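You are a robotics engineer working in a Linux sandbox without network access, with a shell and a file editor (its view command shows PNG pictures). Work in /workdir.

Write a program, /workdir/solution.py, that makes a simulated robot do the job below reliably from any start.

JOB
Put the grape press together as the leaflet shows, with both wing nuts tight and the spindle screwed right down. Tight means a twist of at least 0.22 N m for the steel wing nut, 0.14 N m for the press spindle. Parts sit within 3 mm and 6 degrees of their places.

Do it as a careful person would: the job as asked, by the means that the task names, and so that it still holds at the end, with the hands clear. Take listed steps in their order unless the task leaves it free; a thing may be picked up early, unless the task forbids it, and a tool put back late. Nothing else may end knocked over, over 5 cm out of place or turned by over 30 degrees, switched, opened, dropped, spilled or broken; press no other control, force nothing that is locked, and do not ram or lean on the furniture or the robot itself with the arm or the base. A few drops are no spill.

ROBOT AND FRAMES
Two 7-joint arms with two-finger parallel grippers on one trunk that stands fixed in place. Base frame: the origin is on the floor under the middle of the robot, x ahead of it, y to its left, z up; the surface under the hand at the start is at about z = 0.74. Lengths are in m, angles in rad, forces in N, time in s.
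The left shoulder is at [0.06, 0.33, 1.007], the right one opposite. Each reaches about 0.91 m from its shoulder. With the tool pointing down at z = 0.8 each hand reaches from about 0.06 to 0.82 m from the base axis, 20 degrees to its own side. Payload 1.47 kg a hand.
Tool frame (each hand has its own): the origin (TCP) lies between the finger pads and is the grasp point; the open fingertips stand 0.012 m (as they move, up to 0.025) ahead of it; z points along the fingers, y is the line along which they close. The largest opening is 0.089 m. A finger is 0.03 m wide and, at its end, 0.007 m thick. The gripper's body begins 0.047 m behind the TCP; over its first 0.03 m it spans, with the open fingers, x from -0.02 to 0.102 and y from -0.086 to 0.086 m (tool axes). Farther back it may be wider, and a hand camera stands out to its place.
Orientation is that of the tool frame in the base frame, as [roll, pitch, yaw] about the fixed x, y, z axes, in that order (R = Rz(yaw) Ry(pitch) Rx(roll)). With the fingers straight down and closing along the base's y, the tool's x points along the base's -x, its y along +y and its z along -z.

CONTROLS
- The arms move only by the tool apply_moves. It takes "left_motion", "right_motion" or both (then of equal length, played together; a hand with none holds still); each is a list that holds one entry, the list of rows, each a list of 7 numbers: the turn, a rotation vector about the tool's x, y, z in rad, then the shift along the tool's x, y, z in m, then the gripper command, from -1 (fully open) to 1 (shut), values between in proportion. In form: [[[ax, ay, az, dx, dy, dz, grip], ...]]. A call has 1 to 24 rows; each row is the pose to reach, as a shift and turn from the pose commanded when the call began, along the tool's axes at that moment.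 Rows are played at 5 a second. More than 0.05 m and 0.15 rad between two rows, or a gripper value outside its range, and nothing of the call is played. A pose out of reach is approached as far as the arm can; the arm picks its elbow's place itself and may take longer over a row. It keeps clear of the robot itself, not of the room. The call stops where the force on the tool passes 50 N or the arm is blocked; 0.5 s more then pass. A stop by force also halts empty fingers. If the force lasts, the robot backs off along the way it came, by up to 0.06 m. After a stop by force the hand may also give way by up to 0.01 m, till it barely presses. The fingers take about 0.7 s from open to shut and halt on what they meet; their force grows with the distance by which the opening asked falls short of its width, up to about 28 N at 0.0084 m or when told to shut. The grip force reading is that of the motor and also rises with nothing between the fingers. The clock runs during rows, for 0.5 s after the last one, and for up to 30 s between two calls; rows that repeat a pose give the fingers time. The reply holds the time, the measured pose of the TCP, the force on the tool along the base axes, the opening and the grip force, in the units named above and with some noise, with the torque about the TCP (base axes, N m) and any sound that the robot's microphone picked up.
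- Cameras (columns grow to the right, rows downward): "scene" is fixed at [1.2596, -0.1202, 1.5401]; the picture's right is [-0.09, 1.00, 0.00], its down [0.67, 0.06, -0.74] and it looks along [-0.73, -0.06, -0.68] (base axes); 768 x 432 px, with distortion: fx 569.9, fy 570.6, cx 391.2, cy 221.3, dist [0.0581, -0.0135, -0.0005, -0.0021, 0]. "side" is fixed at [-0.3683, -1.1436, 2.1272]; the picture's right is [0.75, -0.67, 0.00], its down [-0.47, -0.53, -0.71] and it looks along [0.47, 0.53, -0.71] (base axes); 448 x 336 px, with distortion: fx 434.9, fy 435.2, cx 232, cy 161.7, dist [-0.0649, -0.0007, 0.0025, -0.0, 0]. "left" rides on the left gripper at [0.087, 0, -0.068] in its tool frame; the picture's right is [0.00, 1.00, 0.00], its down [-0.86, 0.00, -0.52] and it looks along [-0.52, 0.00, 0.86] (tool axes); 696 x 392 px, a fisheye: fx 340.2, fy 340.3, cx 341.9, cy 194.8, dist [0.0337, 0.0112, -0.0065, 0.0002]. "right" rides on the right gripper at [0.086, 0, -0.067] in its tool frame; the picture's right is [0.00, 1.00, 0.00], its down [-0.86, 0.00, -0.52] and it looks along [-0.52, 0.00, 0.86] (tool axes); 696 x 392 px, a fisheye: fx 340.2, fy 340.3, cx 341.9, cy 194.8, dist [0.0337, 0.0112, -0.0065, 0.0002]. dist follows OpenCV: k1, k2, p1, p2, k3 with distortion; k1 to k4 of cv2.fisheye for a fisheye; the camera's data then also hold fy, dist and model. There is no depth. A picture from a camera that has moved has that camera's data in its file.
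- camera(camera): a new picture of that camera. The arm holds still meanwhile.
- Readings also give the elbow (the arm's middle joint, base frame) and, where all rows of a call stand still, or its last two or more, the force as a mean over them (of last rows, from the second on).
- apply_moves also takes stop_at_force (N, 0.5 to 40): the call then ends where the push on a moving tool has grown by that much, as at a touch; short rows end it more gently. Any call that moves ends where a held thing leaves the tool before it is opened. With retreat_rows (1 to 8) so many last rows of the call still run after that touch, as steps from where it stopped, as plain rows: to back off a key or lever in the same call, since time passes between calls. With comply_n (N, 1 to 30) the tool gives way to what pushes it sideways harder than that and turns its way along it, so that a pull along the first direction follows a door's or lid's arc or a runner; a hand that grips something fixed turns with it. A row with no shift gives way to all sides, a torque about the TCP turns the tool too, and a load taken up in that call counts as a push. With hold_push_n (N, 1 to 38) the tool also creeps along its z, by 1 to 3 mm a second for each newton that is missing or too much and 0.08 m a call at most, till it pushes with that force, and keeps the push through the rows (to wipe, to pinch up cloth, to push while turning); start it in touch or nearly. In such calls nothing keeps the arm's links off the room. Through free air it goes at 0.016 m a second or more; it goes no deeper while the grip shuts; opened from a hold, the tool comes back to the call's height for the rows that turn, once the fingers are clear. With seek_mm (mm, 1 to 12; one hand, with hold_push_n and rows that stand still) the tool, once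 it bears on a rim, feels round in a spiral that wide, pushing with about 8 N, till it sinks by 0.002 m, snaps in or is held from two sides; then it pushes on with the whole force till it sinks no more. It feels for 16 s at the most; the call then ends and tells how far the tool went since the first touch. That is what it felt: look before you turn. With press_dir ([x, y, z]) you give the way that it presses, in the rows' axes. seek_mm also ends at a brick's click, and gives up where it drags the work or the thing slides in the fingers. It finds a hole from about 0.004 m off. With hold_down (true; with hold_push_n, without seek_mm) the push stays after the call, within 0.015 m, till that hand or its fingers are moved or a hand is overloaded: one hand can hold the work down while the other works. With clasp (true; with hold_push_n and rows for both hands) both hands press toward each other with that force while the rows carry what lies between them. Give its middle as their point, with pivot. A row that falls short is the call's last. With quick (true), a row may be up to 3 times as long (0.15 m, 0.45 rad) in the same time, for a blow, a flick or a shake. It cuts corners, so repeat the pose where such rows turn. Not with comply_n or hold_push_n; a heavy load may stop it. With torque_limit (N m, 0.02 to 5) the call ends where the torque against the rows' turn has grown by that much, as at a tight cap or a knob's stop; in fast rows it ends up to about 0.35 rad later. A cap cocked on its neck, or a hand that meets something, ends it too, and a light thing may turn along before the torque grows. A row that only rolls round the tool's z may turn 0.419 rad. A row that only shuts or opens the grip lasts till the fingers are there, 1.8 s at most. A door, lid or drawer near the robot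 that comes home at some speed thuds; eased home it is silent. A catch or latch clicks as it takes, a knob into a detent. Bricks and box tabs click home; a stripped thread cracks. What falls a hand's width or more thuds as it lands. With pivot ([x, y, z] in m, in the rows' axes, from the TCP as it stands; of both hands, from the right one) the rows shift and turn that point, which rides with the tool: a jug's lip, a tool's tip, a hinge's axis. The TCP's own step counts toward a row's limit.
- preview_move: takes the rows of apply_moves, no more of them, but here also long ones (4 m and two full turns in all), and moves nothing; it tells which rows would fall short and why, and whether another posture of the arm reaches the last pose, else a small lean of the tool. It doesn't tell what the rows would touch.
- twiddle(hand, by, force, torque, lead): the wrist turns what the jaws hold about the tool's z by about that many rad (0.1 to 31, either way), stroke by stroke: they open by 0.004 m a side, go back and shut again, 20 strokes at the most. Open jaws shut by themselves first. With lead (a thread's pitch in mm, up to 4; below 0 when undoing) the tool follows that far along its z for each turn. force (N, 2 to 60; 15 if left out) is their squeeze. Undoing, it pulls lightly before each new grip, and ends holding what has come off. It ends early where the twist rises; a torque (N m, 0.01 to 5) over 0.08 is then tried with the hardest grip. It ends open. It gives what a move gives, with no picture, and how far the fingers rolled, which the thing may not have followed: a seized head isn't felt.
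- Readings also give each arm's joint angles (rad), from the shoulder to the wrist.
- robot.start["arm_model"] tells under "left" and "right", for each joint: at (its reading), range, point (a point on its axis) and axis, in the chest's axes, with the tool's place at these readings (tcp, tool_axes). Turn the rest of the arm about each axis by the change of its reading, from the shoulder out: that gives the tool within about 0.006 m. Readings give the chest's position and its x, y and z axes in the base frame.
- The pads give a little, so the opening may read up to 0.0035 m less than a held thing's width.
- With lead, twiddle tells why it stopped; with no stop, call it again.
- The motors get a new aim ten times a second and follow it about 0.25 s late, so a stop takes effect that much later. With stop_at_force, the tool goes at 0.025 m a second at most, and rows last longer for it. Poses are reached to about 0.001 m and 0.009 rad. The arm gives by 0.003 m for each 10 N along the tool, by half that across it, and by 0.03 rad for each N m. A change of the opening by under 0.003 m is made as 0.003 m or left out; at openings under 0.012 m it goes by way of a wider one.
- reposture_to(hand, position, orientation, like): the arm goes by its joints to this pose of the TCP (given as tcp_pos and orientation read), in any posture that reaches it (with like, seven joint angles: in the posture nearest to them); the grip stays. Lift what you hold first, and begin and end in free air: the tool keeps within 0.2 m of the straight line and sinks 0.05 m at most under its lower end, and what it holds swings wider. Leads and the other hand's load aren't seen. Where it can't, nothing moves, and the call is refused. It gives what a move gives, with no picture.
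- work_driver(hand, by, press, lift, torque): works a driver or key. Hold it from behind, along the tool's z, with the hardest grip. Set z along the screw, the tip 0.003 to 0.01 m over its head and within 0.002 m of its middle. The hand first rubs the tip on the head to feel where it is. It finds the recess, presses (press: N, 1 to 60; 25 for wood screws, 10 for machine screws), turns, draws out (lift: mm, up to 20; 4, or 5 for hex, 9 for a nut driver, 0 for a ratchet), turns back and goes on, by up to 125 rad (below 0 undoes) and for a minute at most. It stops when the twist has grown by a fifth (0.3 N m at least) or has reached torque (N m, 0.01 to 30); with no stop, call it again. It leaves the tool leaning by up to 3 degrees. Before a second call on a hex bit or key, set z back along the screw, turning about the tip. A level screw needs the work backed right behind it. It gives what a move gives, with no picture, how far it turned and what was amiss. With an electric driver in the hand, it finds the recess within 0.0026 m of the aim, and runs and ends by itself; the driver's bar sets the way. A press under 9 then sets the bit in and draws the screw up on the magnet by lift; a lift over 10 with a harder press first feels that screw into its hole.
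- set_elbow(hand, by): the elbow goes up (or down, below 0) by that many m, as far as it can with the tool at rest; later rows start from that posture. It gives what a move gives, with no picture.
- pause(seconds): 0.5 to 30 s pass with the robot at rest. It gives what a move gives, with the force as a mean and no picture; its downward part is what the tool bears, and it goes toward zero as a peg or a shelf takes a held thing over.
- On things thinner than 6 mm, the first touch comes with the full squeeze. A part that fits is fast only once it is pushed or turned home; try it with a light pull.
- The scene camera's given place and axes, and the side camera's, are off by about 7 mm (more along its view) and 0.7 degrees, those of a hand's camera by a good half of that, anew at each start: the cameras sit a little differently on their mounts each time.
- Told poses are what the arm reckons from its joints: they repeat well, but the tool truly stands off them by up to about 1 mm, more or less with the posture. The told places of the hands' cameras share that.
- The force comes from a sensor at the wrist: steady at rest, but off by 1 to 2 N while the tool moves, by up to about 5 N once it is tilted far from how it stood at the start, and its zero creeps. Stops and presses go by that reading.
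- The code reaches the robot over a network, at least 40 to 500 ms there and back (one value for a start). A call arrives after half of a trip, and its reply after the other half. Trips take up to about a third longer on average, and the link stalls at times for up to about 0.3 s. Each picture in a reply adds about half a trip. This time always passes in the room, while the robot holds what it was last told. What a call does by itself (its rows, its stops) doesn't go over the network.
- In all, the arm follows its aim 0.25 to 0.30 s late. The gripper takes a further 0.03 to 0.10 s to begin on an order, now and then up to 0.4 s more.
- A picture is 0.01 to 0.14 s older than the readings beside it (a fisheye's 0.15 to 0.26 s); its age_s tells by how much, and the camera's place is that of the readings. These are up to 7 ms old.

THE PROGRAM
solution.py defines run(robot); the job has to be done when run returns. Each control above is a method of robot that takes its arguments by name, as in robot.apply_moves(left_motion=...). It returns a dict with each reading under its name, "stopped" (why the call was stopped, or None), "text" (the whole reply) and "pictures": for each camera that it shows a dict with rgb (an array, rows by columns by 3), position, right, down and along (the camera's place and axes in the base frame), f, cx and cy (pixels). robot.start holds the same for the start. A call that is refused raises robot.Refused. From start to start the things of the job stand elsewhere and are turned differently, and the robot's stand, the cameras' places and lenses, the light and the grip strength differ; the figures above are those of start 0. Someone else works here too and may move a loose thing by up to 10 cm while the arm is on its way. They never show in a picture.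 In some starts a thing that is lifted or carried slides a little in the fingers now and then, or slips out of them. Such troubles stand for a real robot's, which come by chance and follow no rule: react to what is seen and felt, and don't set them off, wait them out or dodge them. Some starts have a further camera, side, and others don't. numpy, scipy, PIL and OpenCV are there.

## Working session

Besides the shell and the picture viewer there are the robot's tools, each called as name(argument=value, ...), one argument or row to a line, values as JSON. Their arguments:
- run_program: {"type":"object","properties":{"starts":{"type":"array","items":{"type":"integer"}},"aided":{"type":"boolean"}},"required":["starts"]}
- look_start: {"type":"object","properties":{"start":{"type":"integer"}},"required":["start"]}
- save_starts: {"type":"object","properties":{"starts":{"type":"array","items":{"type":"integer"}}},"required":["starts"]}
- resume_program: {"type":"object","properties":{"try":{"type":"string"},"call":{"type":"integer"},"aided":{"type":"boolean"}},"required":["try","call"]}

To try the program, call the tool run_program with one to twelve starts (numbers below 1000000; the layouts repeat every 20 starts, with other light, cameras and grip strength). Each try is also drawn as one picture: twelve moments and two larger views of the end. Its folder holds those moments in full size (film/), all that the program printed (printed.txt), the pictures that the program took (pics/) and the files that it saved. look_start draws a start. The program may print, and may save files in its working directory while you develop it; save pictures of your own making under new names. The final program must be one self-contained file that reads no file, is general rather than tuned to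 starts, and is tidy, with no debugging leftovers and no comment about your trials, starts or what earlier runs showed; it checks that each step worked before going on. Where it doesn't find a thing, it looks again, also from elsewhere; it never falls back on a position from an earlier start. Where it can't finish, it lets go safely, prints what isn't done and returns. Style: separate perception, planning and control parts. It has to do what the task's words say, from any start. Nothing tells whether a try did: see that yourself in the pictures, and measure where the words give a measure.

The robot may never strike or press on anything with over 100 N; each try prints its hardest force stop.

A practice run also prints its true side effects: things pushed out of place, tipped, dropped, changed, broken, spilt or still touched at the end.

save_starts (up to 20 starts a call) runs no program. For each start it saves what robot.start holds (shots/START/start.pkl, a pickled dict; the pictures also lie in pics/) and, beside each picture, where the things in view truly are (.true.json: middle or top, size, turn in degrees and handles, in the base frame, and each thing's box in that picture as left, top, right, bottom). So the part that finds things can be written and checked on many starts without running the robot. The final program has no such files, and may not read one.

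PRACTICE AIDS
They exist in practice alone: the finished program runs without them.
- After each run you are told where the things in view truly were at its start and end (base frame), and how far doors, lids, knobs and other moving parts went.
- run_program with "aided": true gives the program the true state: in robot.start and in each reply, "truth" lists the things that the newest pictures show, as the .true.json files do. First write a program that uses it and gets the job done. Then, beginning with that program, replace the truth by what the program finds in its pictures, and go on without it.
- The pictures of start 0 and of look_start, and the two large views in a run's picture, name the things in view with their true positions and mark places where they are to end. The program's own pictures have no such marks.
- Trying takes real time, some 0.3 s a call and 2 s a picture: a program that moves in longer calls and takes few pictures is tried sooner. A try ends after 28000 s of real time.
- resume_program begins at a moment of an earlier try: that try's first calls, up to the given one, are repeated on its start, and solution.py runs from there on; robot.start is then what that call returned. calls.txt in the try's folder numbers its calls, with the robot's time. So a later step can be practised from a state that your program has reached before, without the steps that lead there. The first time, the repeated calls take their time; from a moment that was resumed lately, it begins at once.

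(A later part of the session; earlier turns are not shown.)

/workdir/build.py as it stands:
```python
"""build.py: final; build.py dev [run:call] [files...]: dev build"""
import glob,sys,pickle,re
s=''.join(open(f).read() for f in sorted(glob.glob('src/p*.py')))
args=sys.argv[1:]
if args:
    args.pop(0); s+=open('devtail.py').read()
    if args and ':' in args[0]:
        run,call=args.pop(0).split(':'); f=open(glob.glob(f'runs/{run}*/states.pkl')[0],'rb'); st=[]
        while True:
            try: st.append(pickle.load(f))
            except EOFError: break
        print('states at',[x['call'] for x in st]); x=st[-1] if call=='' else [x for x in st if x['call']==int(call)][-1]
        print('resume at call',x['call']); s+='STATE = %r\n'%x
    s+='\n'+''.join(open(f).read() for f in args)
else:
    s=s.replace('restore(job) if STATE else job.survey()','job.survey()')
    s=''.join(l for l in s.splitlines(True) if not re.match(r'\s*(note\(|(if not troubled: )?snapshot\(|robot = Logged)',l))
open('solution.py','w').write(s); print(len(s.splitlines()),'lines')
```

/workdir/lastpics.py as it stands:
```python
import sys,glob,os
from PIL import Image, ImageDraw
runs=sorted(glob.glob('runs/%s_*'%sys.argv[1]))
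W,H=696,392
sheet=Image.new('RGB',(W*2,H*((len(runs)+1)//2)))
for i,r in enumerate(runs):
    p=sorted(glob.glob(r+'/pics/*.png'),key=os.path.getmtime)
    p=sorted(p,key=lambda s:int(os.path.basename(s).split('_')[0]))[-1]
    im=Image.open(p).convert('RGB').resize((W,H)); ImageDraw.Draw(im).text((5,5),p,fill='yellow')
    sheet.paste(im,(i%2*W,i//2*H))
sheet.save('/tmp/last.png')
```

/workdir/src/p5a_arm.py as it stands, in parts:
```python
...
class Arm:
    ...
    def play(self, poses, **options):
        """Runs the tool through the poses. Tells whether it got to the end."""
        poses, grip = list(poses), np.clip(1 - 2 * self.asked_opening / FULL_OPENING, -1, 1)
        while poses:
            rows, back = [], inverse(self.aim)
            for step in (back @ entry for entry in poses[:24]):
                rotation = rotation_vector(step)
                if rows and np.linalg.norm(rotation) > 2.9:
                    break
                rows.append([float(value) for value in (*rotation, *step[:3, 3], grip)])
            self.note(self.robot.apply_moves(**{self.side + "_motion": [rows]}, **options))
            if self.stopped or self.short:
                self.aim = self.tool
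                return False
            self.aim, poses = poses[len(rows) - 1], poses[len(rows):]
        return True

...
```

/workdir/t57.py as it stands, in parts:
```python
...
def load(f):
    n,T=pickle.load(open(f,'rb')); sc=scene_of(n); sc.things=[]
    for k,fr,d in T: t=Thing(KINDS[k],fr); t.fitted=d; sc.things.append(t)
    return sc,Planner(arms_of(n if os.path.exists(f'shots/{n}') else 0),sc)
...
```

View /tmp/a.png

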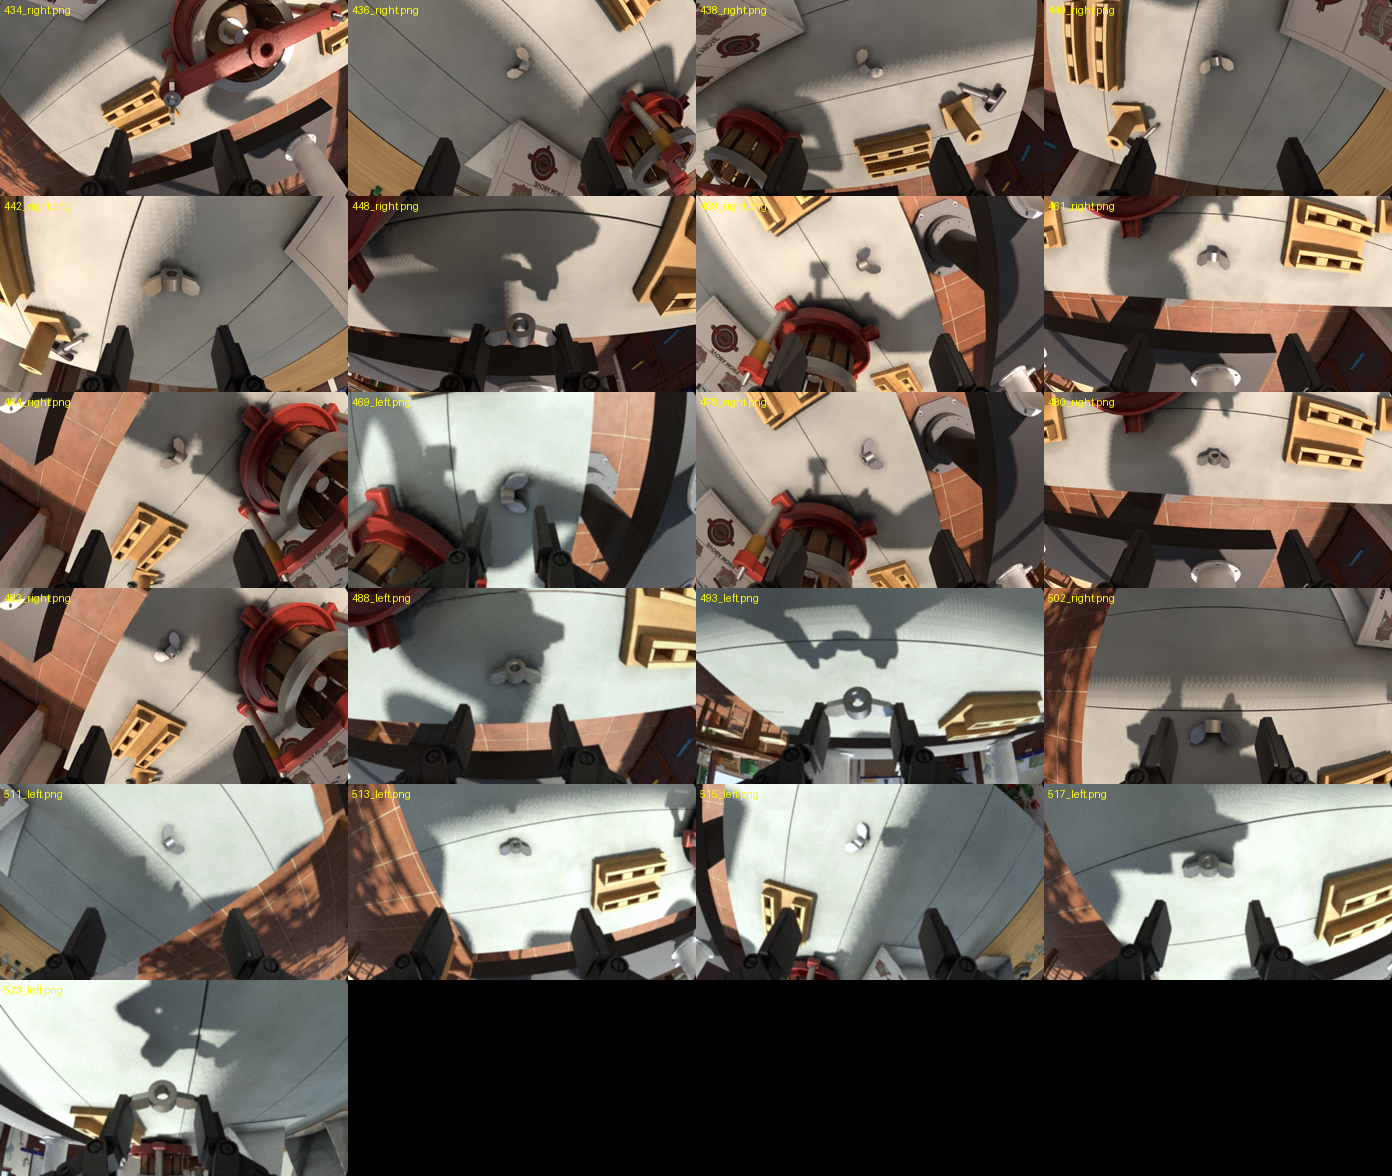

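```bash
cd /workdir; python3 build.py dev; timeout 500 python3 dry.py 3 2>&1 | tail -6; python3 build.py; cp solution.py final_v2.py; md5sum solution.py; awk 'length>140' solution.py
```

```text
2412 lines
The wing nut is tightened to 0.34 N m.
The wing nut is tightened to 0.34 N m.
The spindle is tightened to 0.22 N m.
The press is put together.
sim 726.699999999999 cpu 31.55298948287964
2324 lines
53c770e26e8a2be75dabd7c50257f0ad  solution.py
```

run_program(
  starts=[212,213,214,215,216,217],
  aided=false,
)

```text
start 212: the program ran to its end; ended at 1600 s after 689 calls; force stops 1, the hardest at 50 N; side effects: none; picture: runs/036_start212/film.png
truly, at the start (base frame, m): oak stave middle [0.399, 0.269, 0.796], turned -88.0 degrees; oak stave middle [0.4, 0.221, 0.796], turned -88.0 degrees; oak stave middle [0.402, 0.173, 0.796], turned -88.0 degrees; oak stave middle [0.458, 0.271, 0.796], turned -88.0 degrees; oak stave middle [0.46, 0.223, 0.796], turned -88.0 degrees; oak stave middle [0.462, 0.175, 0.796], turned -88.0 degrees; oak stave middle [0.373, -0.26, 0.796], turned -105.0 degrees; oak stave middle [0.36, -0.307, 0.796], turned -105.0 degrees; oak stave middle [0.348, -0.353, 0.796], turned -105.0 degrees; oak stave middle [0.431, -0.276, 0.796], turned -105.0 degrees; oak stave middle [0.418, -0.322, 0.796], turned -105.0 degrees; oak stave middle [0.406, -0.369, 0.796], turned -105.0 degrees; pressing plate middle [0.516, 0.376, 0.773], turned -73.0 degrees; basket hoop middle [0.583, 0.189, 0.748], turned 9.0 degrees; press yoke middle [0.364, -0.018, 0.751], turned -92.0 degrees; brass collar middle [0.353, -0.178, 0.755], turned 10.0 degrees
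truly, at the end (base frame, m): oak stave middle [0.51, 0.006, 0.812], turned -165.0 degrees; oak stave middle [0.581, -0.064, 0.812], turned -104.0 degrees; oak stave middle [0.581, -0.035, 0.812], turned -75.0 degrees; oak stave middle [0.51, -0.106, 0.812], turned 165.0 degrees; oak stave middle [0.566, -0.09, 0.812], turned -135.0 degrees; oak stave middle [0.54, 0.006, 0.812], turned -15.0 degrees; oak stave middle [0.566, -0.008, 0.812], turned -45.0 degrees; oak stave middle [0.484, -0.008, 0.812], turned -135.0 degrees; oak stave middle [0.469, -0.065, 0.812], turned -74.0 degrees; oak stave middle [0.54, -0.106, 0.812], turned -165.0 degrees; oak stave middle [0.469, -0.035, 0.812], turned -105.0 degrees; oak stave middle [0.484, -0.091, 0.812], turned -45.0 degrees; pressing plate middle [0.525, -0.05, 0.803], turned -118.0 degrees; basket hoop middle [0.525, -0.05, 0.849], turned -1.0 degrees; press yoke middle [0.525, -0.05, 0.891], turned -89.0 degrees; brass collar middle [0.525, 0.055, 0.865], turned 31.0 degrees
The wing nut is tightened to 0.34 N m.
The wing nut is tightened to 0.37 N m.
Trouble: the fingers have no hold of the spindle
The spindle is tightened to 0.21 N m.
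The press is put together.

start 213: the program ran to its end; ended at 1718 s after 651 calls; force stops 0; side effects: none; picture: runs/036_start213/film.png
truly, at the start (base frame, m): oak stave middle [0.432, 0.258, 0.796], turned -101.0 degrees; oak stave middle [0.423, 0.211, 0.796], turned -101.0 degrees; oak stave middle [0.414, 0.164, 0.796], turned -101.0 degrees; oak stave middle [0.491, 0.247, 0.796], turned -101.0 degrees; oak stave middle [0.482, 0.2, 0.796], turned -101.0 degrees; oak stave middle [0.472, 0.153, 0.796], turned -101.0 degrees; oak stave middle [0.443, -0.234, 0.796], turned -109.0 degrees; oak stave middle [0.428, -0.279, 0.796], turned -109.0 degrees; oak stave middle [0.412, -0.325, 0.796], turned -109.0 degrees; oak stave middle [0.5, -0.253, 0.796], turned -109.0 degrees; oak stave middle [0.485, -0.299, 0.796], turned -109.0 degrees; oak stave middle [0.469, -0.344, 0.796], turned -109.0 degrees; pressing plate middle [0.547, 0.384, 0.773], turned -159.0 degrees; basket hoop middle [0.611, 0.186, 0.748], turned -91.0 degrees; press yoke middle [0.397, -0.042, 0.751], turned -83.0 degrees; brass collar middle [0.566, -0.25, 0.755], turned 82.0 degrees
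truly, at the end (base frame, m): oak stave middle [0.56, 0.006, 0.812], turned -166.0 degrees; oak stave middle [0.631, -0.064, 0.812], turned -105.0 degrees; oak stave middle [0.616, -0.009, 0.812], turned -45.0 degrees; oak stave middle [0.56, -0.106, 0.812], turned 165.0 degrees; oak stave middle [0.616, -0.091, 0.812], turned -135.0 degrees; oak stave middle [0.59, 0.006, 0.812], turned 165.0 degrees; oak stave middle [0.631, -0.035, 0.812], turned -75.0 degrees; oak stave middle [0.534, -0.009, 0.812], turned -135.0 degrees; oak stave middle [0.534, -0.091, 0.812], turned 135.0 degrees; oak stave middle [0.59, -0.106, 0.812], turned -166.0 degrees; oak stave middle [0.519, -0.035, 0.812], turned -105.0 degrees; oak stave middle [0.519, -0.065, 0.812], turned -75.0 degrees; pressing plate middle [0.575, -0.05, 0.803], turned 176.0 degrees; basket hoop middle [0.575, -0.051, 0.849], turned -152.0 degrees; press yoke middle [0.576, -0.05, 0.891], turned -90.0 degrees; brass collar middle [0.575, 0.057, 0.865], turned 119.0 degrees
Trouble: the plate is not where it was
The wing nut is tightened to 0.36 N m.
The wing nut is tightened to 0.36 N m.
The spindle is tightened to 0.20 N m.
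The press is put together.

start 214: the program ran to its end; ended at 1592 s after 637 calls; force stops 0; side effects: none; picture: runs/036_start214/film.png
truly, at the start (base frame, m): oak stave middle [0.446, 0.068, 0.796], turned -78.0 degrees; oak stave middle [0.456, 0.021, 0.796], turned -78.0 degrees; oak stave middle [0.466, -0.026, 0.796], turned -78.0 degrees; oak stave middle [0.505, 0.08, 0.796], turned -78.0 degrees; oak stave middle [0.515, 0.033, 0.796], turned -78.0 degrees; oak stave middle [0.525, -0.014, 0.796], turned -78.0 degrees; oak stave middle [0.562, -0.409, 0.796], turned -103.0 degrees; oak stave middle [0.551, -0.456, 0.796], turned -103.0 degrees; oak stave middle [0.541, -0.503, 0.796], turned -103.0 degrees; oak stave middle [0.62, -0.423, 0.796], turned -103.0 degrees; oak stave middle [0.61, -0.469, 0.796], turned -103.0 degrees; oak stave middle [0.599, -0.516, 0.796], turned -103.0 degrees; pressing plate middle [0.491, 0.211, 0.773], turned -109.0 degrees; basket hoop middle [0.788, 0.131, 0.748], turned -4.0 degrees; press yoke middle [0.445, -0.223, 0.751], turned -91.0 degrees; brass collar middle [0.696, -0.67, 0.755], turned 134.0 degrees
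truly, at the end (base frame, m): oak stave middle [0.681, -0.186, 0.812], turned 105.0 degrees; oak stave middle [0.666, -0.159, 0.812], turned 135.0 degrees; oak stave middle [0.64, -0.144, 0.812], turned 164.0 degrees; oak stave middle [0.681, -0.215, 0.812], turned -107.0 degrees; oak stave middle [0.666, -0.241, 0.812], turned -135.0 degrees; oak stave middle [0.64, -0.256, 0.812], turned -165.0 degrees; oak stave middle [0.584, -0.159, 0.812], turned -135.0 degrees; oak stave middle [0.584, -0.241, 0.812], turned -44.0 degrees; oak stave middle [0.61, -0.256, 0.812], turned -15.0 degrees; oak stave middle [0.569, -0.215, 0.812], turned -74.0 degrees; oak stave middle [0.569, -0.185, 0.812], turned 75.0 degrees; oak stave middle [0.61, -0.144, 0.812], turned 15.0 degrees; pressing plate middle [0.626, -0.2, 0.803], turned -143.0 degrees; basket hoop middle [0.625, -0.201, 0.849], turned 116.0 degrees; press yoke middle [0.625, -0.201, 0.891], turned -90.0 degrees; brass collar middle [0.625, -0.306, 0.865], turned 112.0 degrees
The wing nut is tightened to 0.40 N m.
The wing nut is tightened to 0.38 N m.
The spindle is tightened to 0.20 N m.
The press is put together.

start 215: the program ran to its end; ended at 1452 s after 655 calls; force stops 0; side effects: none; picture: runs/036_start215/film.png
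truly, at the start (base frame, m): oak stave middle [0.532, 0.232, 0.796], turned -96.0 degrees; oak stave middle [0.527, 0.184, 0.796], turned -96.0 degrees; oak stave middle [0.522, 0.136, 0.796], turned -96.0 degrees; oak stave middle [0.592, 0.226, 0.796], turned -96.0 degrees; oak stave middle [0.587, 0.178, 0.796], turned -96.0 degrees; oak stave middle [0.582, 0.13, 0.796], turned -96.0 degrees; oak stave middle [0.529, -0.27, 0.796], turned -99.0 degrees; oak stave middle [0.522, -0.317, 0.796], turned -99.0 degrees; oak stave middle [0.515, -0.365, 0.796], turned -99.0 degrees; oak stave middle [0.588, -0.279, 0.796], turned -99.0 degrees; oak stave middle [0.581, -0.326, 0.796], turned -99.0 degrees; oak stave middle [0.574, -0.374, 0.796], turned -99.0 degrees; pressing plate middle [0.796, 0.39, 0.773], turned 76.0 degrees; basket hoop middle [0.708, 0.125, 0.748], turned -1.0 degrees; press yoke middle [0.51, -0.101, 0.751], turned -90.0 degrees; brass collar middle [0.731, -0.252, 0.755], turned -4.0 degrees
truly, at the end (base frame, m): oak stave middle [0.66, -0.156, 0.812], turned 165.0 degrees; oak stave middle [0.716, -0.059, 0.812], turned 135.0 degrees; oak stave middle [0.731, -0.114, 0.812], turned -105.0 degrees; oak stave middle [0.619, -0.115, 0.812], turned -74.0 degrees; oak stave middle [0.634, -0.141, 0.812], turned 135.0 degrees; oak stave middle [0.66, -0.044, 0.812], turned -165.0 degrees; oak stave middle [0.69, -0.044, 0.812], turned 165.0 degrees; oak stave middle [0.69, -0.156, 0.812], turned -165.0 degrees; oak stave middle [0.619, -0.085, 0.812], turned -105.0 degrees; oak stave middle [0.716, -0.141, 0.812], turned -135.0 degrees; oak stave middle [0.634, -0.059, 0.812], turned -135.0 degrees; oak stave middle [0.731, -0.085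, 0.812], turned -75.0 degrees; pressing plate middle [0.675, -0.101, 0.803], turned 39.0 degrees; basket hoop middle [0.674, -0.101, 0.849], turned -84.0 degrees; press yoke middle [0.675, -0.099, 0.891], turned -90.0 degrees; brass collar middle [0.676, -0.206, 0.865], turned 19.0 degrees
The wing nut is tightened to 0.36 N m.
The wing nut is tightened to 0.34 N m.
Trouble: the fingers did not get hold of the spindle
The spindle is tightened to 0.20 N m.
The press is put together.

start 216: the program ran to its end; ended at 1629 s after 650 calls; force stops 0; side effects: none; picture: runs/036_start216/film.png
truly, at the start (base frame, m): oak stave middle [0.506, 0.116, 0.796], turned -86.0 degrees; oak stave middle [0.509, 0.068, 0.796], turned -86.0 degrees; oak stave middle [0.512, 0.02, 0.796], turned -86.0 degrees; oak stave middle [0.566, 0.12, 0.796], turned -86.0 degrees; oak stave middle [0.569, 0.072, 0.796], turned -86.0 degrees; oak stave middle [0.572, 0.024, 0.796], turned -86.0 degrees; oak stave middle [0.487, -0.355, 0.796], turned -56.0 degrees; oak stave middle [0.514, -0.395, 0.796], turned -56.0 degrees; oak stave middle [0.541, -0.435, 0.796], turned -56.0 degrees; oak stave middle [0.537, -0.322, 0.796], turned -56.0 degrees; oak stave middle [0.564, -0.361, 0.796], turned -56.0 degrees; oak stave middle [0.59, -0.401, 0.796], turned -56.0 degrees; pressing plate middle [0.524, 0.285, 0.773], turned 52.0 degrees; basket hoop middle [0.77, 0.21, 0.748], turned 55.0 degrees; press yoke middle [0.407, -0.164, 0.751], turned -96.0 degrees; brass collar middle [0.663, -0.398, 0.755], turned 15.0 degrees
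truly, at the end (base frame, m): oak stave middle [0.591, -0.095, 0.812], turned 165.0 degrees; oak stave middle [0.561, -0.094, 0.812], turned -165.0 degrees; oak stave middle [0.519, -0.135, 0.812], turned -105.0 degrees; oak stave middle [0.616, -0.192, 0.812], turned -135.0 degrees; oak stave middle [0.56, -0.206, 0.812], turned 165.0 degrees; oak stave middle [0.534, -0.191, 0.812], turned 135.0 degrees; oak stave middle [0.59, -0.206, 0.812], turned 15.0 degrees; oak stave middle [0.616, -0.11, 0.812], turned -45.0 degrees; oak stave middle [0.631, -0.135, 0.812], turned 106.0 degrees; oak stave middle [0.519, -0.165, 0.812], turned 105.0 degrees; oak stave middle [0.534, -0.109, 0.812], turned 45.0 degrees; oak stave middle [0.631, -0.165, 0.812], turned 75.0 degrees; pressing plate middle [0.575, -0.15, 0.803], turned 64.0 degrees; basket hoop middle [0.575, -0.151, 0.849], turned 36.0 degrees; press yoke middle [0.575, -0.151, 0.891], turned -91.0 degrees; brass collar middle [0.575, -0.256, 0.865], turned 38.0 degrees
The wing nut is tightened to 0.40 N m.
The wing nut is tightened to 0.36 N m.
The spindle is tightened to 0.21 N m.
The press is put together.

start 217: the program ran to its end; ended at 1803 s after 707 calls; force stops 0; side effects: none; picture: runs/036_start217/film.png
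truly, at the start (base frame, m): oak stave middle [0.377, 0.176, 0.796], turned -106.0 degrees; oak stave middle [0.364, 0.13, 0.796], turned -106.0 degrees; oak stave middle [0.351, 0.084, 0.796], turned -106.0 degrees; oak stave middle [0.435, 0.16, 0.796], turned -106.0 degrees; oak stave middle [0.422, 0.114, 0.796], turned -106.0 degrees; oak stave middle [0.408, 0.068, 0.796], turned -106.0 degrees; oak stave middle [0.47, -0.269, 0.796], turned -91.0 degrees; oak stave middle [0.469, -0.317, 0.796], turned -91.0 degrees; oak stave middle [0.469, -0.365, 0.796], turned -91.0 degrees; oak stave middle [0.53, -0.27, 0.796], turned -91.0 degrees; oak stave middle [0.529, -0.318, 0.796], turned -91.0 degrees; oak stave middle [0.529, -0.366, 0.796], turned -91.0 degrees; pressing plate middle [0.477, 0.388, 0.773], turned -6.0 degrees; basket hoop middle [0.558, 0.169, 0.748], turned -92.0 degrees; press yoke middle [0.342, -0.128, 0.751], turned -77.0 degrees; brass collar middle [0.38, -0.325, 0.755], turned 4.0 degrees
truly, at the end (base frame, m): oak stave middle [0.581, -0.115, 0.812], turned -105.0 degrees; oak stave middle [0.54, -0.044, 0.812], turned 165.0 degrees; oak stave middle [0.581, -0.085, 0.812], turned -75.0 degrees; oak stave middle [0.566, -0.141, 0.812], turned -135.0 degrees; oak stave middle [0.54, -0.156, 0.812], turned -165.0 degrees; oak stave middle [0.566, -0.059, 0.812], turned -45.0 degrees; oak stave middle [0.51, -0.044, 0.812], turned -165.0 degrees; oak stave middle [0.469, -0.085, 0.812], turned -105.0 degrees; oak stave middle [0.484, -0.059, 0.812], turned 45.0 degrees; oak stave middle [0.469, -0.115, 0.812], turned 106.0 degrees; oak stave middle [0.484, -0.141, 0.812], turned -45.0 degrees; oak stave middle [0.51, -0.156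, 0.812], turned -14.0 degrees; pressing plate middle [0.525, -0.1, 0.803], turned -56.0 degrees; basket hoop middle [0.525, -0.1, 0.849], turned -114.0 degrees; press yoke middle [0.525, -0.101, 0.891], turned -90.0 degrees; brass collar middle [0.526, -0.206, 0.865], turned 11.0 degrees
Trouble: the yoke is not where it was
The wing nut is tightened to 0.41 N m.
The wing nut is tightened to 0.38 N m.
Trouble: the spindle is not seen in its place
Trouble: the fingers did not get hold of the spindle
Trouble: the fingers did not get hold of the spindle
The spindle is tightened to 0.21 N m.
The press is put together.
```

```bash
cd /workdir; python3 lastpics.py 036; python3 - <<'E'
from PIL import Image, ImageDraw
import glob,os,json
ps=sorted(glob.glob('runs/036_start212/pics/*.png'))[-18:]
print([(os.path.basename(p),json.load(open(p[:-3]+'json'))['position']) for p in ps])
W,H=464,261
s=Image.new('RGB',(W*3,H*6))
for i,p in enumerate(ps):
    im=Image.open(p).convert('RGB').resize((W,H)); ImageDraw.Draw(im).text((4,4),os.path.basename(p),fill='yellow'); s.paste(im,(i%3*W,i//3*H))
s.save('/tmp/a.png')
E
tail -130 runs/036_start212/calls.txt | sed 's/apply_moves/m/;s/ s / /' | tr '\n' ';'
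```

```text
[('621_left.png', [0.7071, 0.1257, 0.9855]), ('623_left.png', [0.6128, 0.2297, 0.9846]), ('625_left.png', [0.6909, 0.1941, 0.8851]), ('630_left.png', [0.6807, 0.25, 0.8655]), ('635_left.png', [0.5599, 0.1855, 0.9847]), ('638_left.png', [0.69, 0.2391, 0.9855]), ('640_left.png', [0.5795, 0.3247, 0.9847]), ('645_right.png', [0.5966, 0.2473, 0.9284]), ('650_right.png', [0.5239, 0.0798, 0.9807]), ('654_right.png', [0.5218, 0.0931, 0.9367]), ('656_right.png', [0.5296, 0.0362, 1.0746]), ('660_right.png', [0.6116, -0.0604, 1.0737]), ('662_right.png', [0.6101, -0.0502, 1.0741]), ('669_right.png', [0.525, -0.1311, 1.0693]), ('671_right.png', [0.5935, -0.0084, 1.0702]), ('673_right.png', [0.4525, -0.0111, 1.0693]), ('676_right.png', [0.6109, -0.0473, 1.0848]), ('742_right.png', [0.6105, -0.0373, 1.0756])]
560 1298.5 camera;561 1302.2 m;562 1303.6 m;563 1304.8 m;564 1307.8 m;565 1311.0 reposture_to;566 1316.8 m;567 1317.0 camera;568 1322.3 m;569 1322.5 camera;570 1327.8 m;571 1328.0 camera;572 1344.5 m;573 1344.7 camera;574 1348.4 m;575 1349.8 m;576 1350.9 m;577 1353.9 m;578 1354.1 camera;579 1357.8 m;580 1359.2 m;581 1360.3 m;582 1366.4 m;583 1366.6 camera;584 1372.0 m;585 1372.2 camera;586 1377.5 m;587 1377.7 camera;588 1385.8 m;589 1389.7 reposture_to;590 1396.4 m;591 1398.7 m;592 1398.9 camera;593 1403.3 m;594 1404.7 m;595 1405.8 m;596 1410.8 m;597 1411.0 camera;598 1417.6 m;599 1418.9 m;600 1420.0 m;601 1420.3 camera;602 1424.0 m;603 1424.3 camera;604 1426.6 m;605 1429.3 reposture_to;606 1434.0 m;607 1434.2 camera;608 1436.7 m;609 1436.9 camera;610 1440.7 m;611 1442.1 m;612 1443.5 m;613 1445.3 m;614 1449.7 m;615 1449.9 camera;616 1455.2 m;617 1455.4 camera;618 1460.6 m;619 1460.9 camera;620 1483.0 m;621 1484.1 m;622 1484.4 camera;623 1488.1 m;624 1489.5 m;625 1490.8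 m;626 1492.6 m;627 1494.8 m;628 1495.8 m;629 1497.3 m;630 1498.7 m;631 1501.4 m;632 1502.3 m;633 1503.9 m;634 1506.0 m;635 1507.0 m;636 1508.4 m;637 1509.8 m;638 1512.2 m;639 1513.2 m;640 1514.8 m;641 1517.0 m;642 1518.0 m;643 1519.4 m;644 1520.8 m;645 1523.1 m;646 1524.1 m;647 1525.6 m;648 1527.7 m;649 1528.7 m;650 1530.2 m;651 1531.6 m;652 1533.9 m;653 1534.9 m;654 1536.4 m;655 1538.6 m;656 1539.6 m;657 1541.1 m;658 1542.5 m;659 1544.8 m;660 1545.7 m;661 1547.3 m;662 1549.4 m;663 1550.3 m;664 1551.8 m;665 1553.2 m;666 1558.3 m;667 1559.5 m;668 1561.0 m;669 1563.1 m;670 1564.1 m;671 1565.7 m;672 1567.1 m;673 1572.7 m;674 1573.8 m;675 1575.4 m;676 1577.6 m;677 1578.5 m;678 1580.1 m;679 1581.6 m;680 1586.3 m;681 1587.5 m;682 1588.9 m;683 1590.2 m;684 1591.6 m;685 1593.1 m;686 1594.7 m;687 1594.9 camera;688 1597.2 m;689 1600.0 reposture_to;
```

View /tmp/last.png

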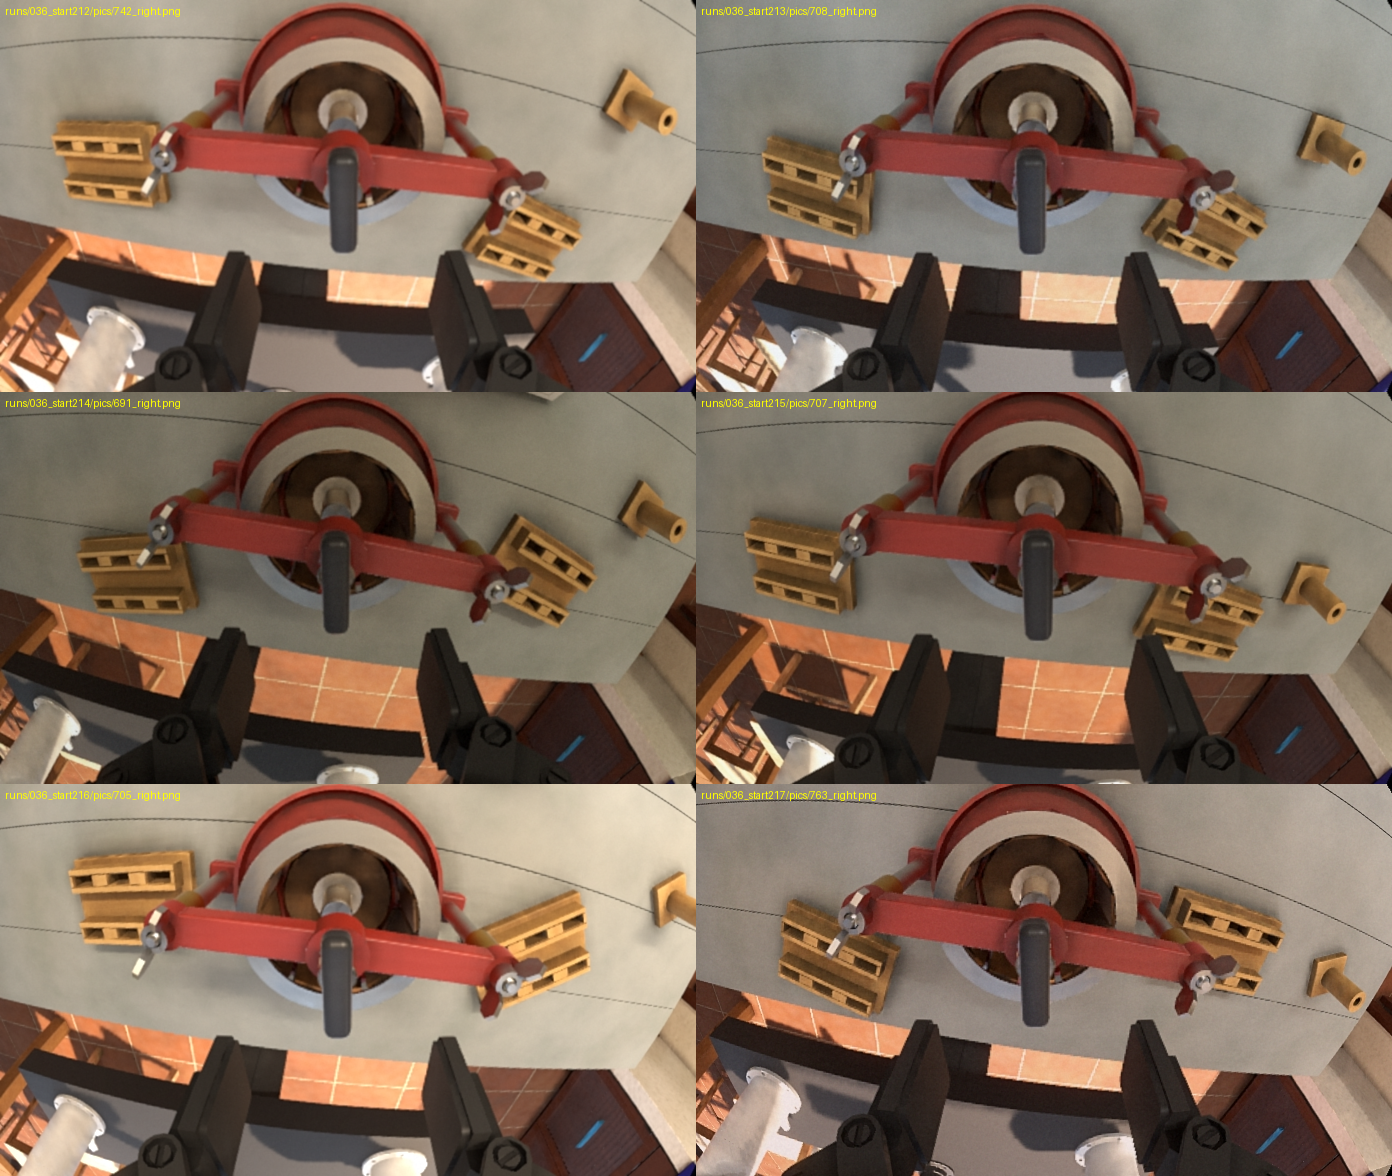

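View /tmp/a.png

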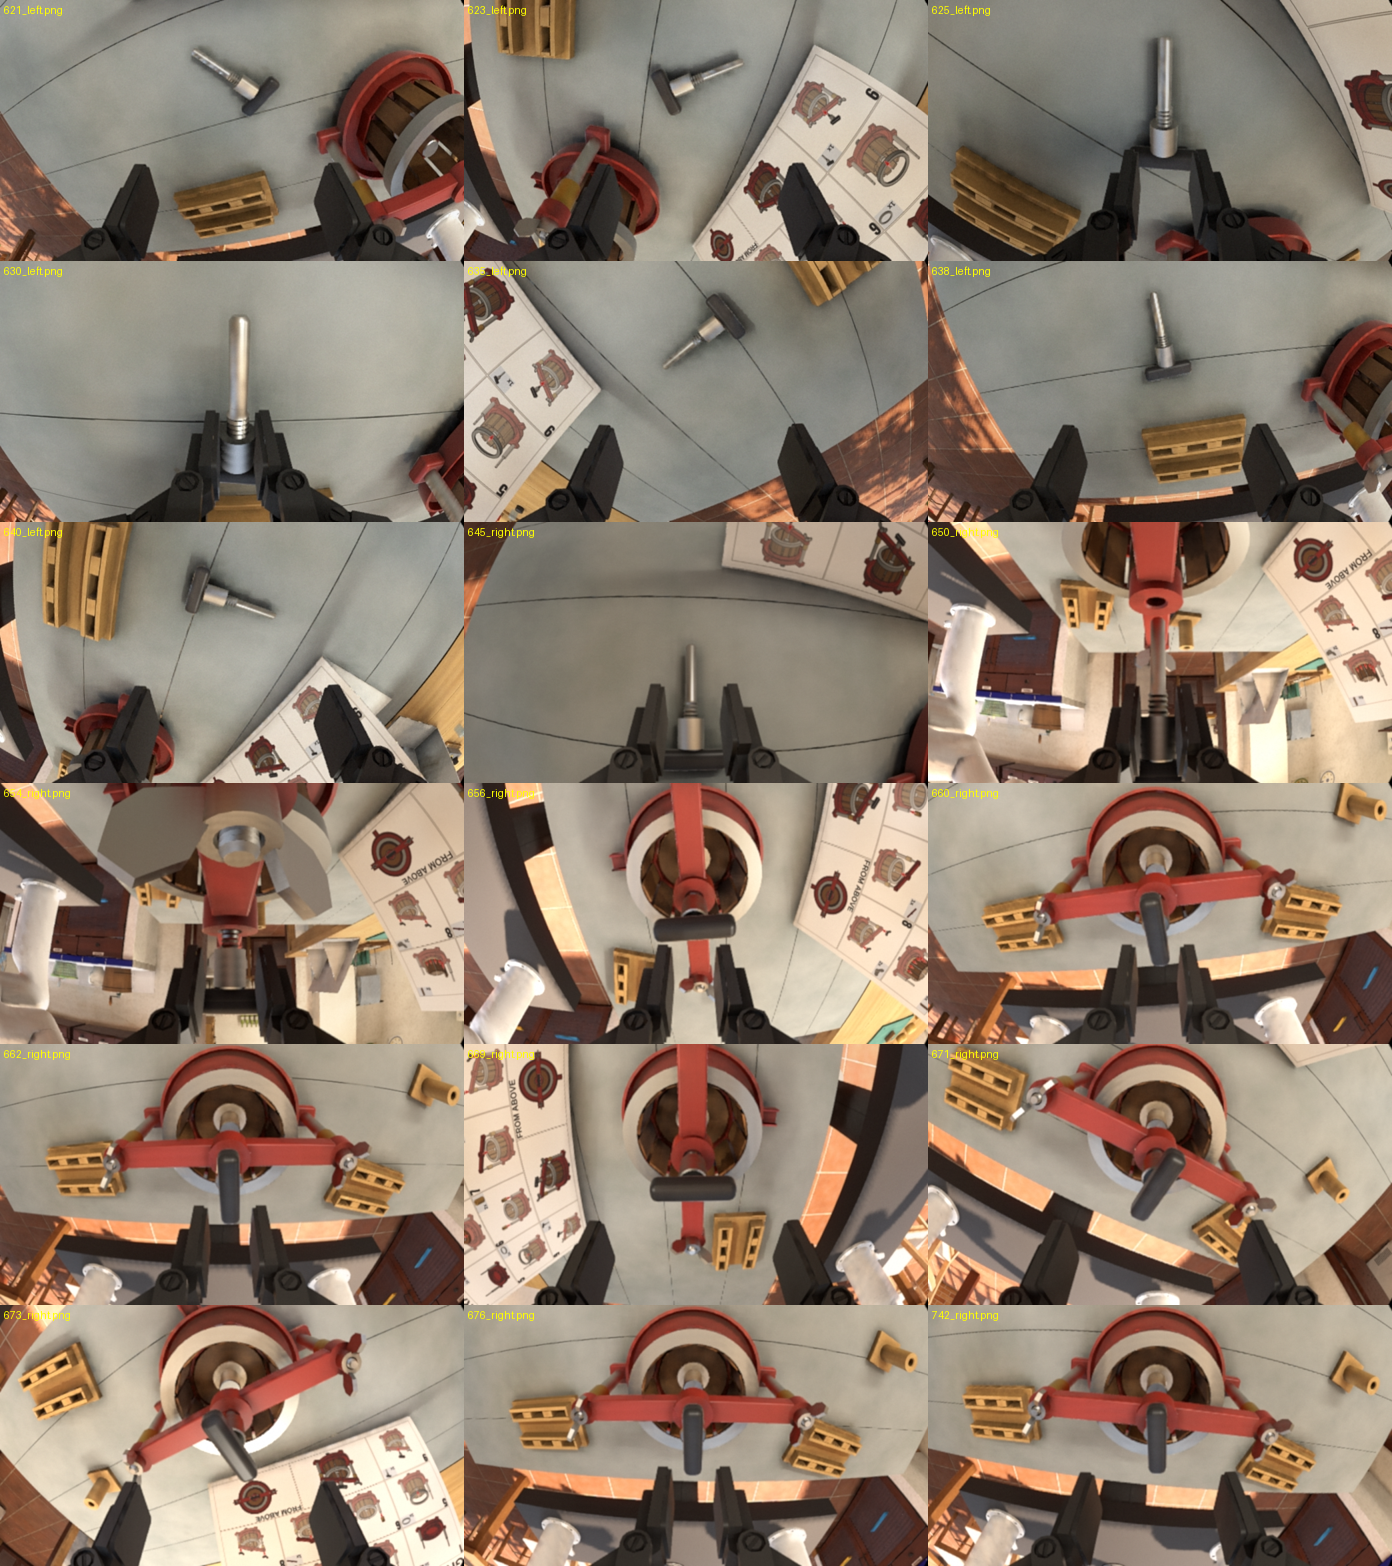

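```bash
cd /workdir; cat > strip.py <<'E'
import sys
from PIL import Image, ImageDraw
import glob,os,json
ps=sorted(glob.glob('runs/%s/pics/*.png'%sys.argv[1]),key=lambda s:int(os.path.basename(s).split('_')[0]))
a,b=int(sys.argv[2]),int(sys.argv[3])
ps=ps[a:b or None] if a<0 else [p for p in ps if a<=int(os.path.basename(p).split('_')[0])<=b]
W,H=348,196
s=Image.new('RGB',(W*4,H*((len(ps)+3)//4)))
for i,p in enumerate(ps):
    im=Image.open(p).convert('RGB').resize((W,H)); ImageDraw.Draw(im).text((4,4),os.path.basename(p)+' '+str(json.load(open(p[:-3]+'json'))['position']),fill='yellow'); s.paste(im,(i%4*W,i//4*H))
s.save('/tmp/a.png')
E
python3 strip.py 036_start217 -28 0
```

```text
(no output)
```

View /tmp/a.png

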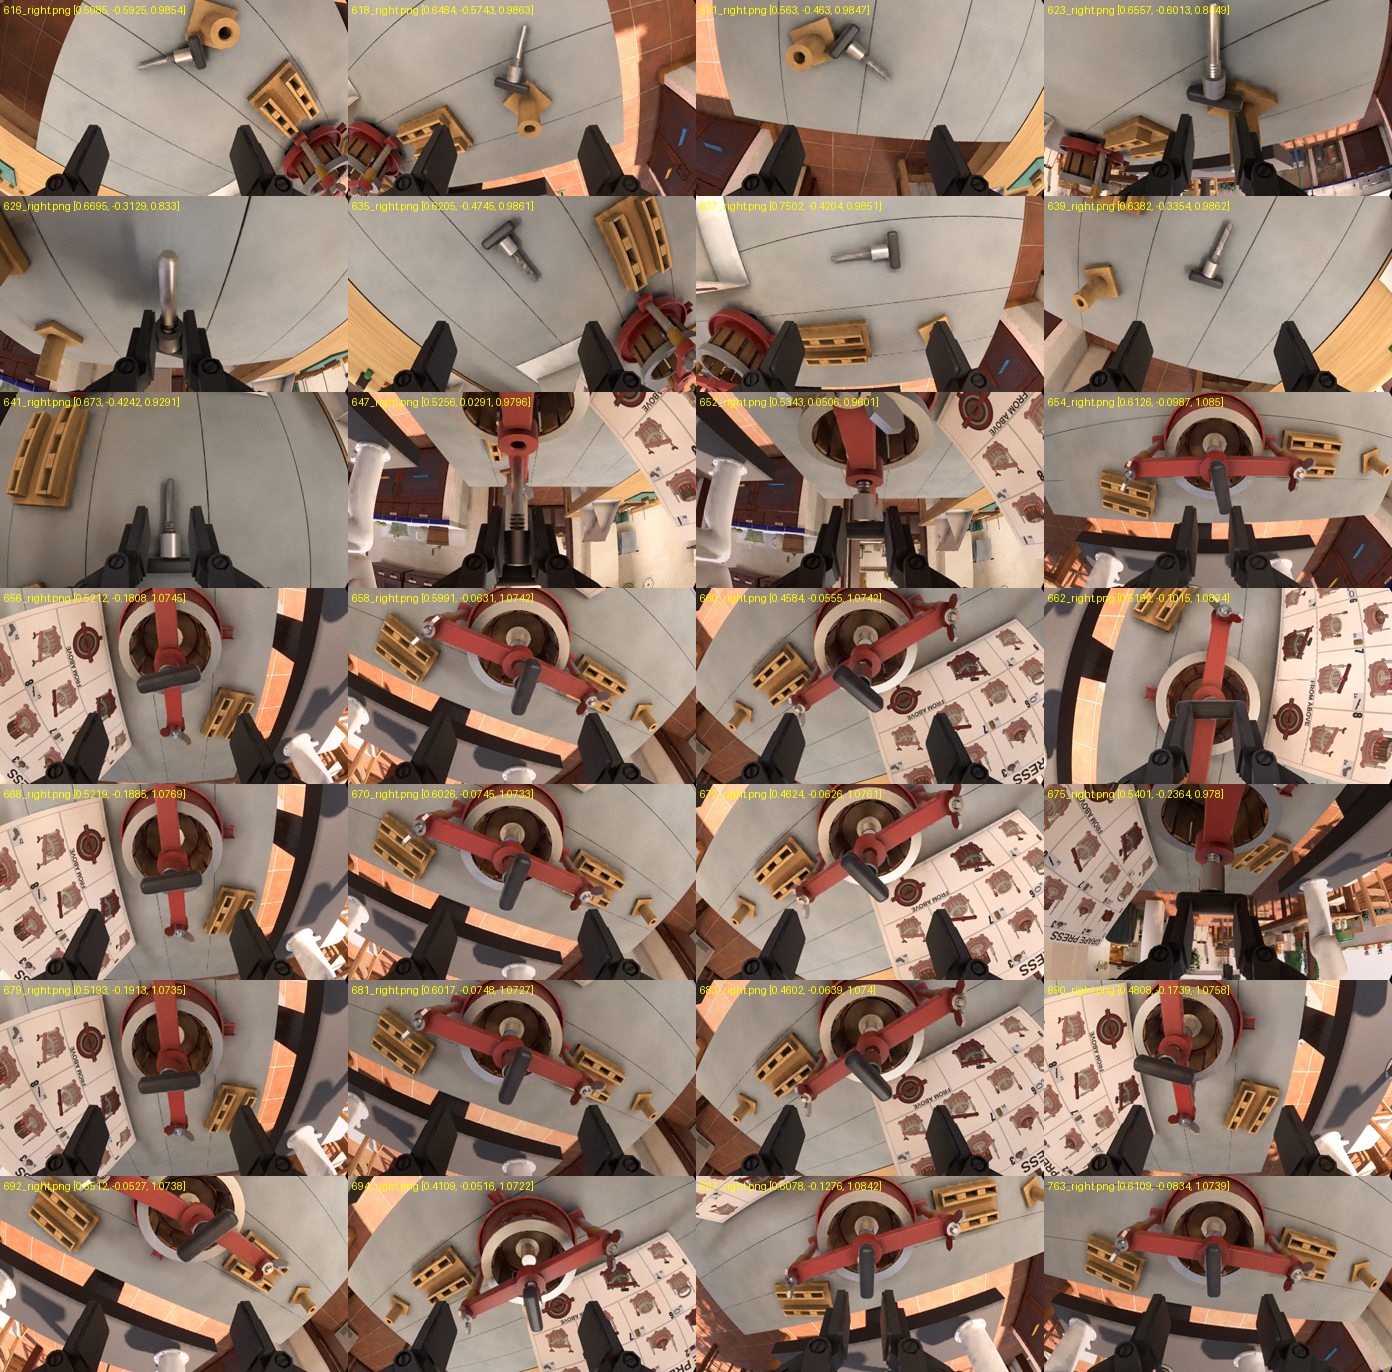

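```bash
cd /workdir; cat > solution.py <<'E'
def run(robot):
    print(robot.start["text"][:900])
E
```

```text
(no output)
```

resume_program(
  try="036_start212",
  call=611,
)

```text
start 212: the program ran to its end; ended at 1442 s after 0 calls; force stops 1, the hardest at 50 N; side effects: gp screw is still touched; picture: runs/037_start212/film.png
truly, at the start (base frame, m): oak stave middle [0.399, 0.269, 0.796], turned -88.0 degrees; oak stave middle [0.4, 0.221, 0.796], turned -88.0 degrees; oak stave middle [0.402, 0.173, 0.796], turned -88.0 degrees; oak stave middle [0.458, 0.271, 0.796], turned -88.0 degrees; oak stave middle [0.46, 0.223, 0.796], turned -88.0 degrees; oak stave middle [0.462, 0.175, 0.796], turned -88.0 degrees; oak stave middle [0.373, -0.26, 0.796], turned -105.0 degrees; oak stave middle [0.36, -0.307, 0.796], turned -105.0 degrees; oak stave middle [0.348, -0.353, 0.796], turned -105.0 degrees; oak stave middle [0.431, -0.276, 0.796], turned -105.0 degrees; oak stave middle [0.418, -0.322, 0.796], turned -105.0 degrees; oak stave middle [0.406, -0.369, 0.796], turned -105.0 degrees; pressing plate middle [0.516, 0.376, 0.773], turned -73.0 degrees; basket hoop middle [0.583, 0.189, 0.748], turned 9.0 degrees; press yoke middle [0.364, -0.018, 0.751], turned -92.0 degrees; brass collar middle [0.353, -0.178, 0.755], turned 10.0 degrees
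truly, at the end (base frame, m): oak stave middle [0.51, 0.006, 0.812], turned -165.0 degrees; oak stave middle [0.581, -0.064, 0.812], turned -104.0 degrees; oak stave middle [0.581, -0.035, 0.812], turned -75.0 degrees; oak stave middle [0.51, -0.106, 0.812], turned 165.0 degrees; oak stave middle [0.566, -0.09, 0.812], turned -135.0 degrees; oak stave middle [0.54, 0.006, 0.812], turned -15.0 degrees; oak stave middle [0.566, -0.008, 0.812], turned -45.0 degrees; oak stave middle [0.484, -0.008, 0.812], turned -135.0 degrees; oak stave middle [0.469, -0.065, 0.812], turned -74.0 degrees; oak stave middle [0.54, -0.106, 0.812], turned -165.0 degrees; oak stave middle [0.469, -0.035, 0.812], turned -105.0 degrees; oak stave middle [0.484, -0.091, 0.812], turned -45.0 degrees; pressing plate middle [0.525, -0.05, 0.803], turned -118.0 degrees; basket hoop middle [0.525, -0.05, 0.849], turned -1.0 degrees; press yoke middle [0.525, -0.05, 0.891], turned -89.0 degrees; brass collar middle [0.525, 0.055, 0.865], turned 31.0 degrees
time: 1442.1
left_tcp_pos: [0.4005, 0.5498, 1.0801]
left_orientation: [3.14, 0.004, 0.004]
left_wrist_force: [-0.4, 0.2, -0.8]
left_mean force: [-0.42, 0.2, -0.77]
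left_ft_torque: [-0.01, -0.04, -0.03]
left_width: 0.0884
left_grip_force: 0.2
left_joint angles: [-0.538, -0.246, -0.03, 1.972, -0.009, 1.419, -0.562]
left_elbow: [0.042, 0.321, 1.304]
right_tcp_pos: [0.5246, -0.0494, 0.9556]
right_orientation: [3.14, -0.003, 0.005]
right_wrist_force: [0.5, 2.5, 0.9]
right_mean force: [0.48, 1.85, 0.8]
right_ft_torque: [0.03, -0.06, 0.01]
right_width: 0.02
right_grip_force: 24.9
right_joint angles: [-0.061, 0.314, 0.689, 1.756, -0.22, 1.148, 0.689]
right_elbow: [0.1909, -0.3049, 1.273]
right joints allow a turn about the tool's z of: [2.443, -4.189]
chest position: [-0.0001, 0.0, 1.0071]
chest axes: [[1.0, 0.0, 0.0], [0.0, 1.0, -0.0001], [0.0, 0.0001, 1.0]]
stops so far: 1, the hardest at 50 N
```

```bash
cd /workdir; cp final_v2.py solution.py; cat skip.py; cat build.py; cat logged.py 2>/dev/null | head -70; ls
```

```text
_all_steps = leaflet_steps
def leaflet_steps():
    s = _all_steps(); return [s[4], s[5], s[7]]
"""build.py: final; build.py dev [run:call] [files...]: dev build"""
import glob,sys,pickle,re
s=''.join(open(f).read() for f in sorted(glob.glob('src/p*.py')))
args=sys.argv[1:]
if args:
    args.pop(0); s+=open('devtail.py').read()
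    if args and ':' in args[0]:
        run,call=args.pop(0).split(':'); f=open(glob.glob(f'runs/{run}*/states.pkl')[0],'rb'); st=[]
        while True:
            try: st.append(pickle.load(f))
            except EOFError: break
        print('states at',[x['call'] for x in st]); x=st[-1] if call=='' else [x for x in st if x['call']==int(call)][-1]
        print('resume at call',x['call']); s+='STATE = %r\n'%x
    s+='\n'+''.join(open(f).read() for f in args)
else:
    s=s.replace('restore(job) if STATE else job.survey()','job.survey()')
    s=''.join(l for l in s.splitlines(True) if not re.match(r'\s*(note\(|(if not troubled: )?snapshot\(|robot = Logged)',l))
open('solution.py','w').write(s); print(len(s.splitlines()),'lines')
ba.py
build.py
dev.py
devtail.py
drops.py
dry.py
e1.py
e2.py
e3.py
e4.py
e5.py
e6.py
e7.py
e8.py
explore_lib.py
fake.py
fault.py
fault2.py
final_v1.py
final_v2.py
jt.py
last.sh
lastpics.py
lib.py
pics
r6.py
runs
s0.py
shots
skip.py
solution.py
src
start0
stats.py
strip.py
t1.py
t10.py
t11.py
t12.py
t13.py
t14.py
t15.py
t16.py
t17.py
t18.py
t19.py
t2.py
t20.py
t21.py
t22.py
t23.py
t24.py
t25.py
t26.py
t27.py
t28.py
t29.py
t3.py
t30.py
t31.py
t32.py
t33.py
t34.py
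t35.py
t36.py
t37.py
t38.py
t39.py
t4.py
t40.py
t41.py
t42.py
t43.py
t44.py
t45.py
t46.py
t47.py
t48.py
t49.py
t5.py
t50.py
t51.py
t52.py
t53.py
t54.py
t55.py
t56.py
t57.py
t58.py
t59.py
t6.py
t60.py
t61.py
t62.py
t63.py
t64.py
t65.py
t66.py
t67.py
t68.py
t69.py
t7.py
t70.py
t8.py
t9.py
v
```

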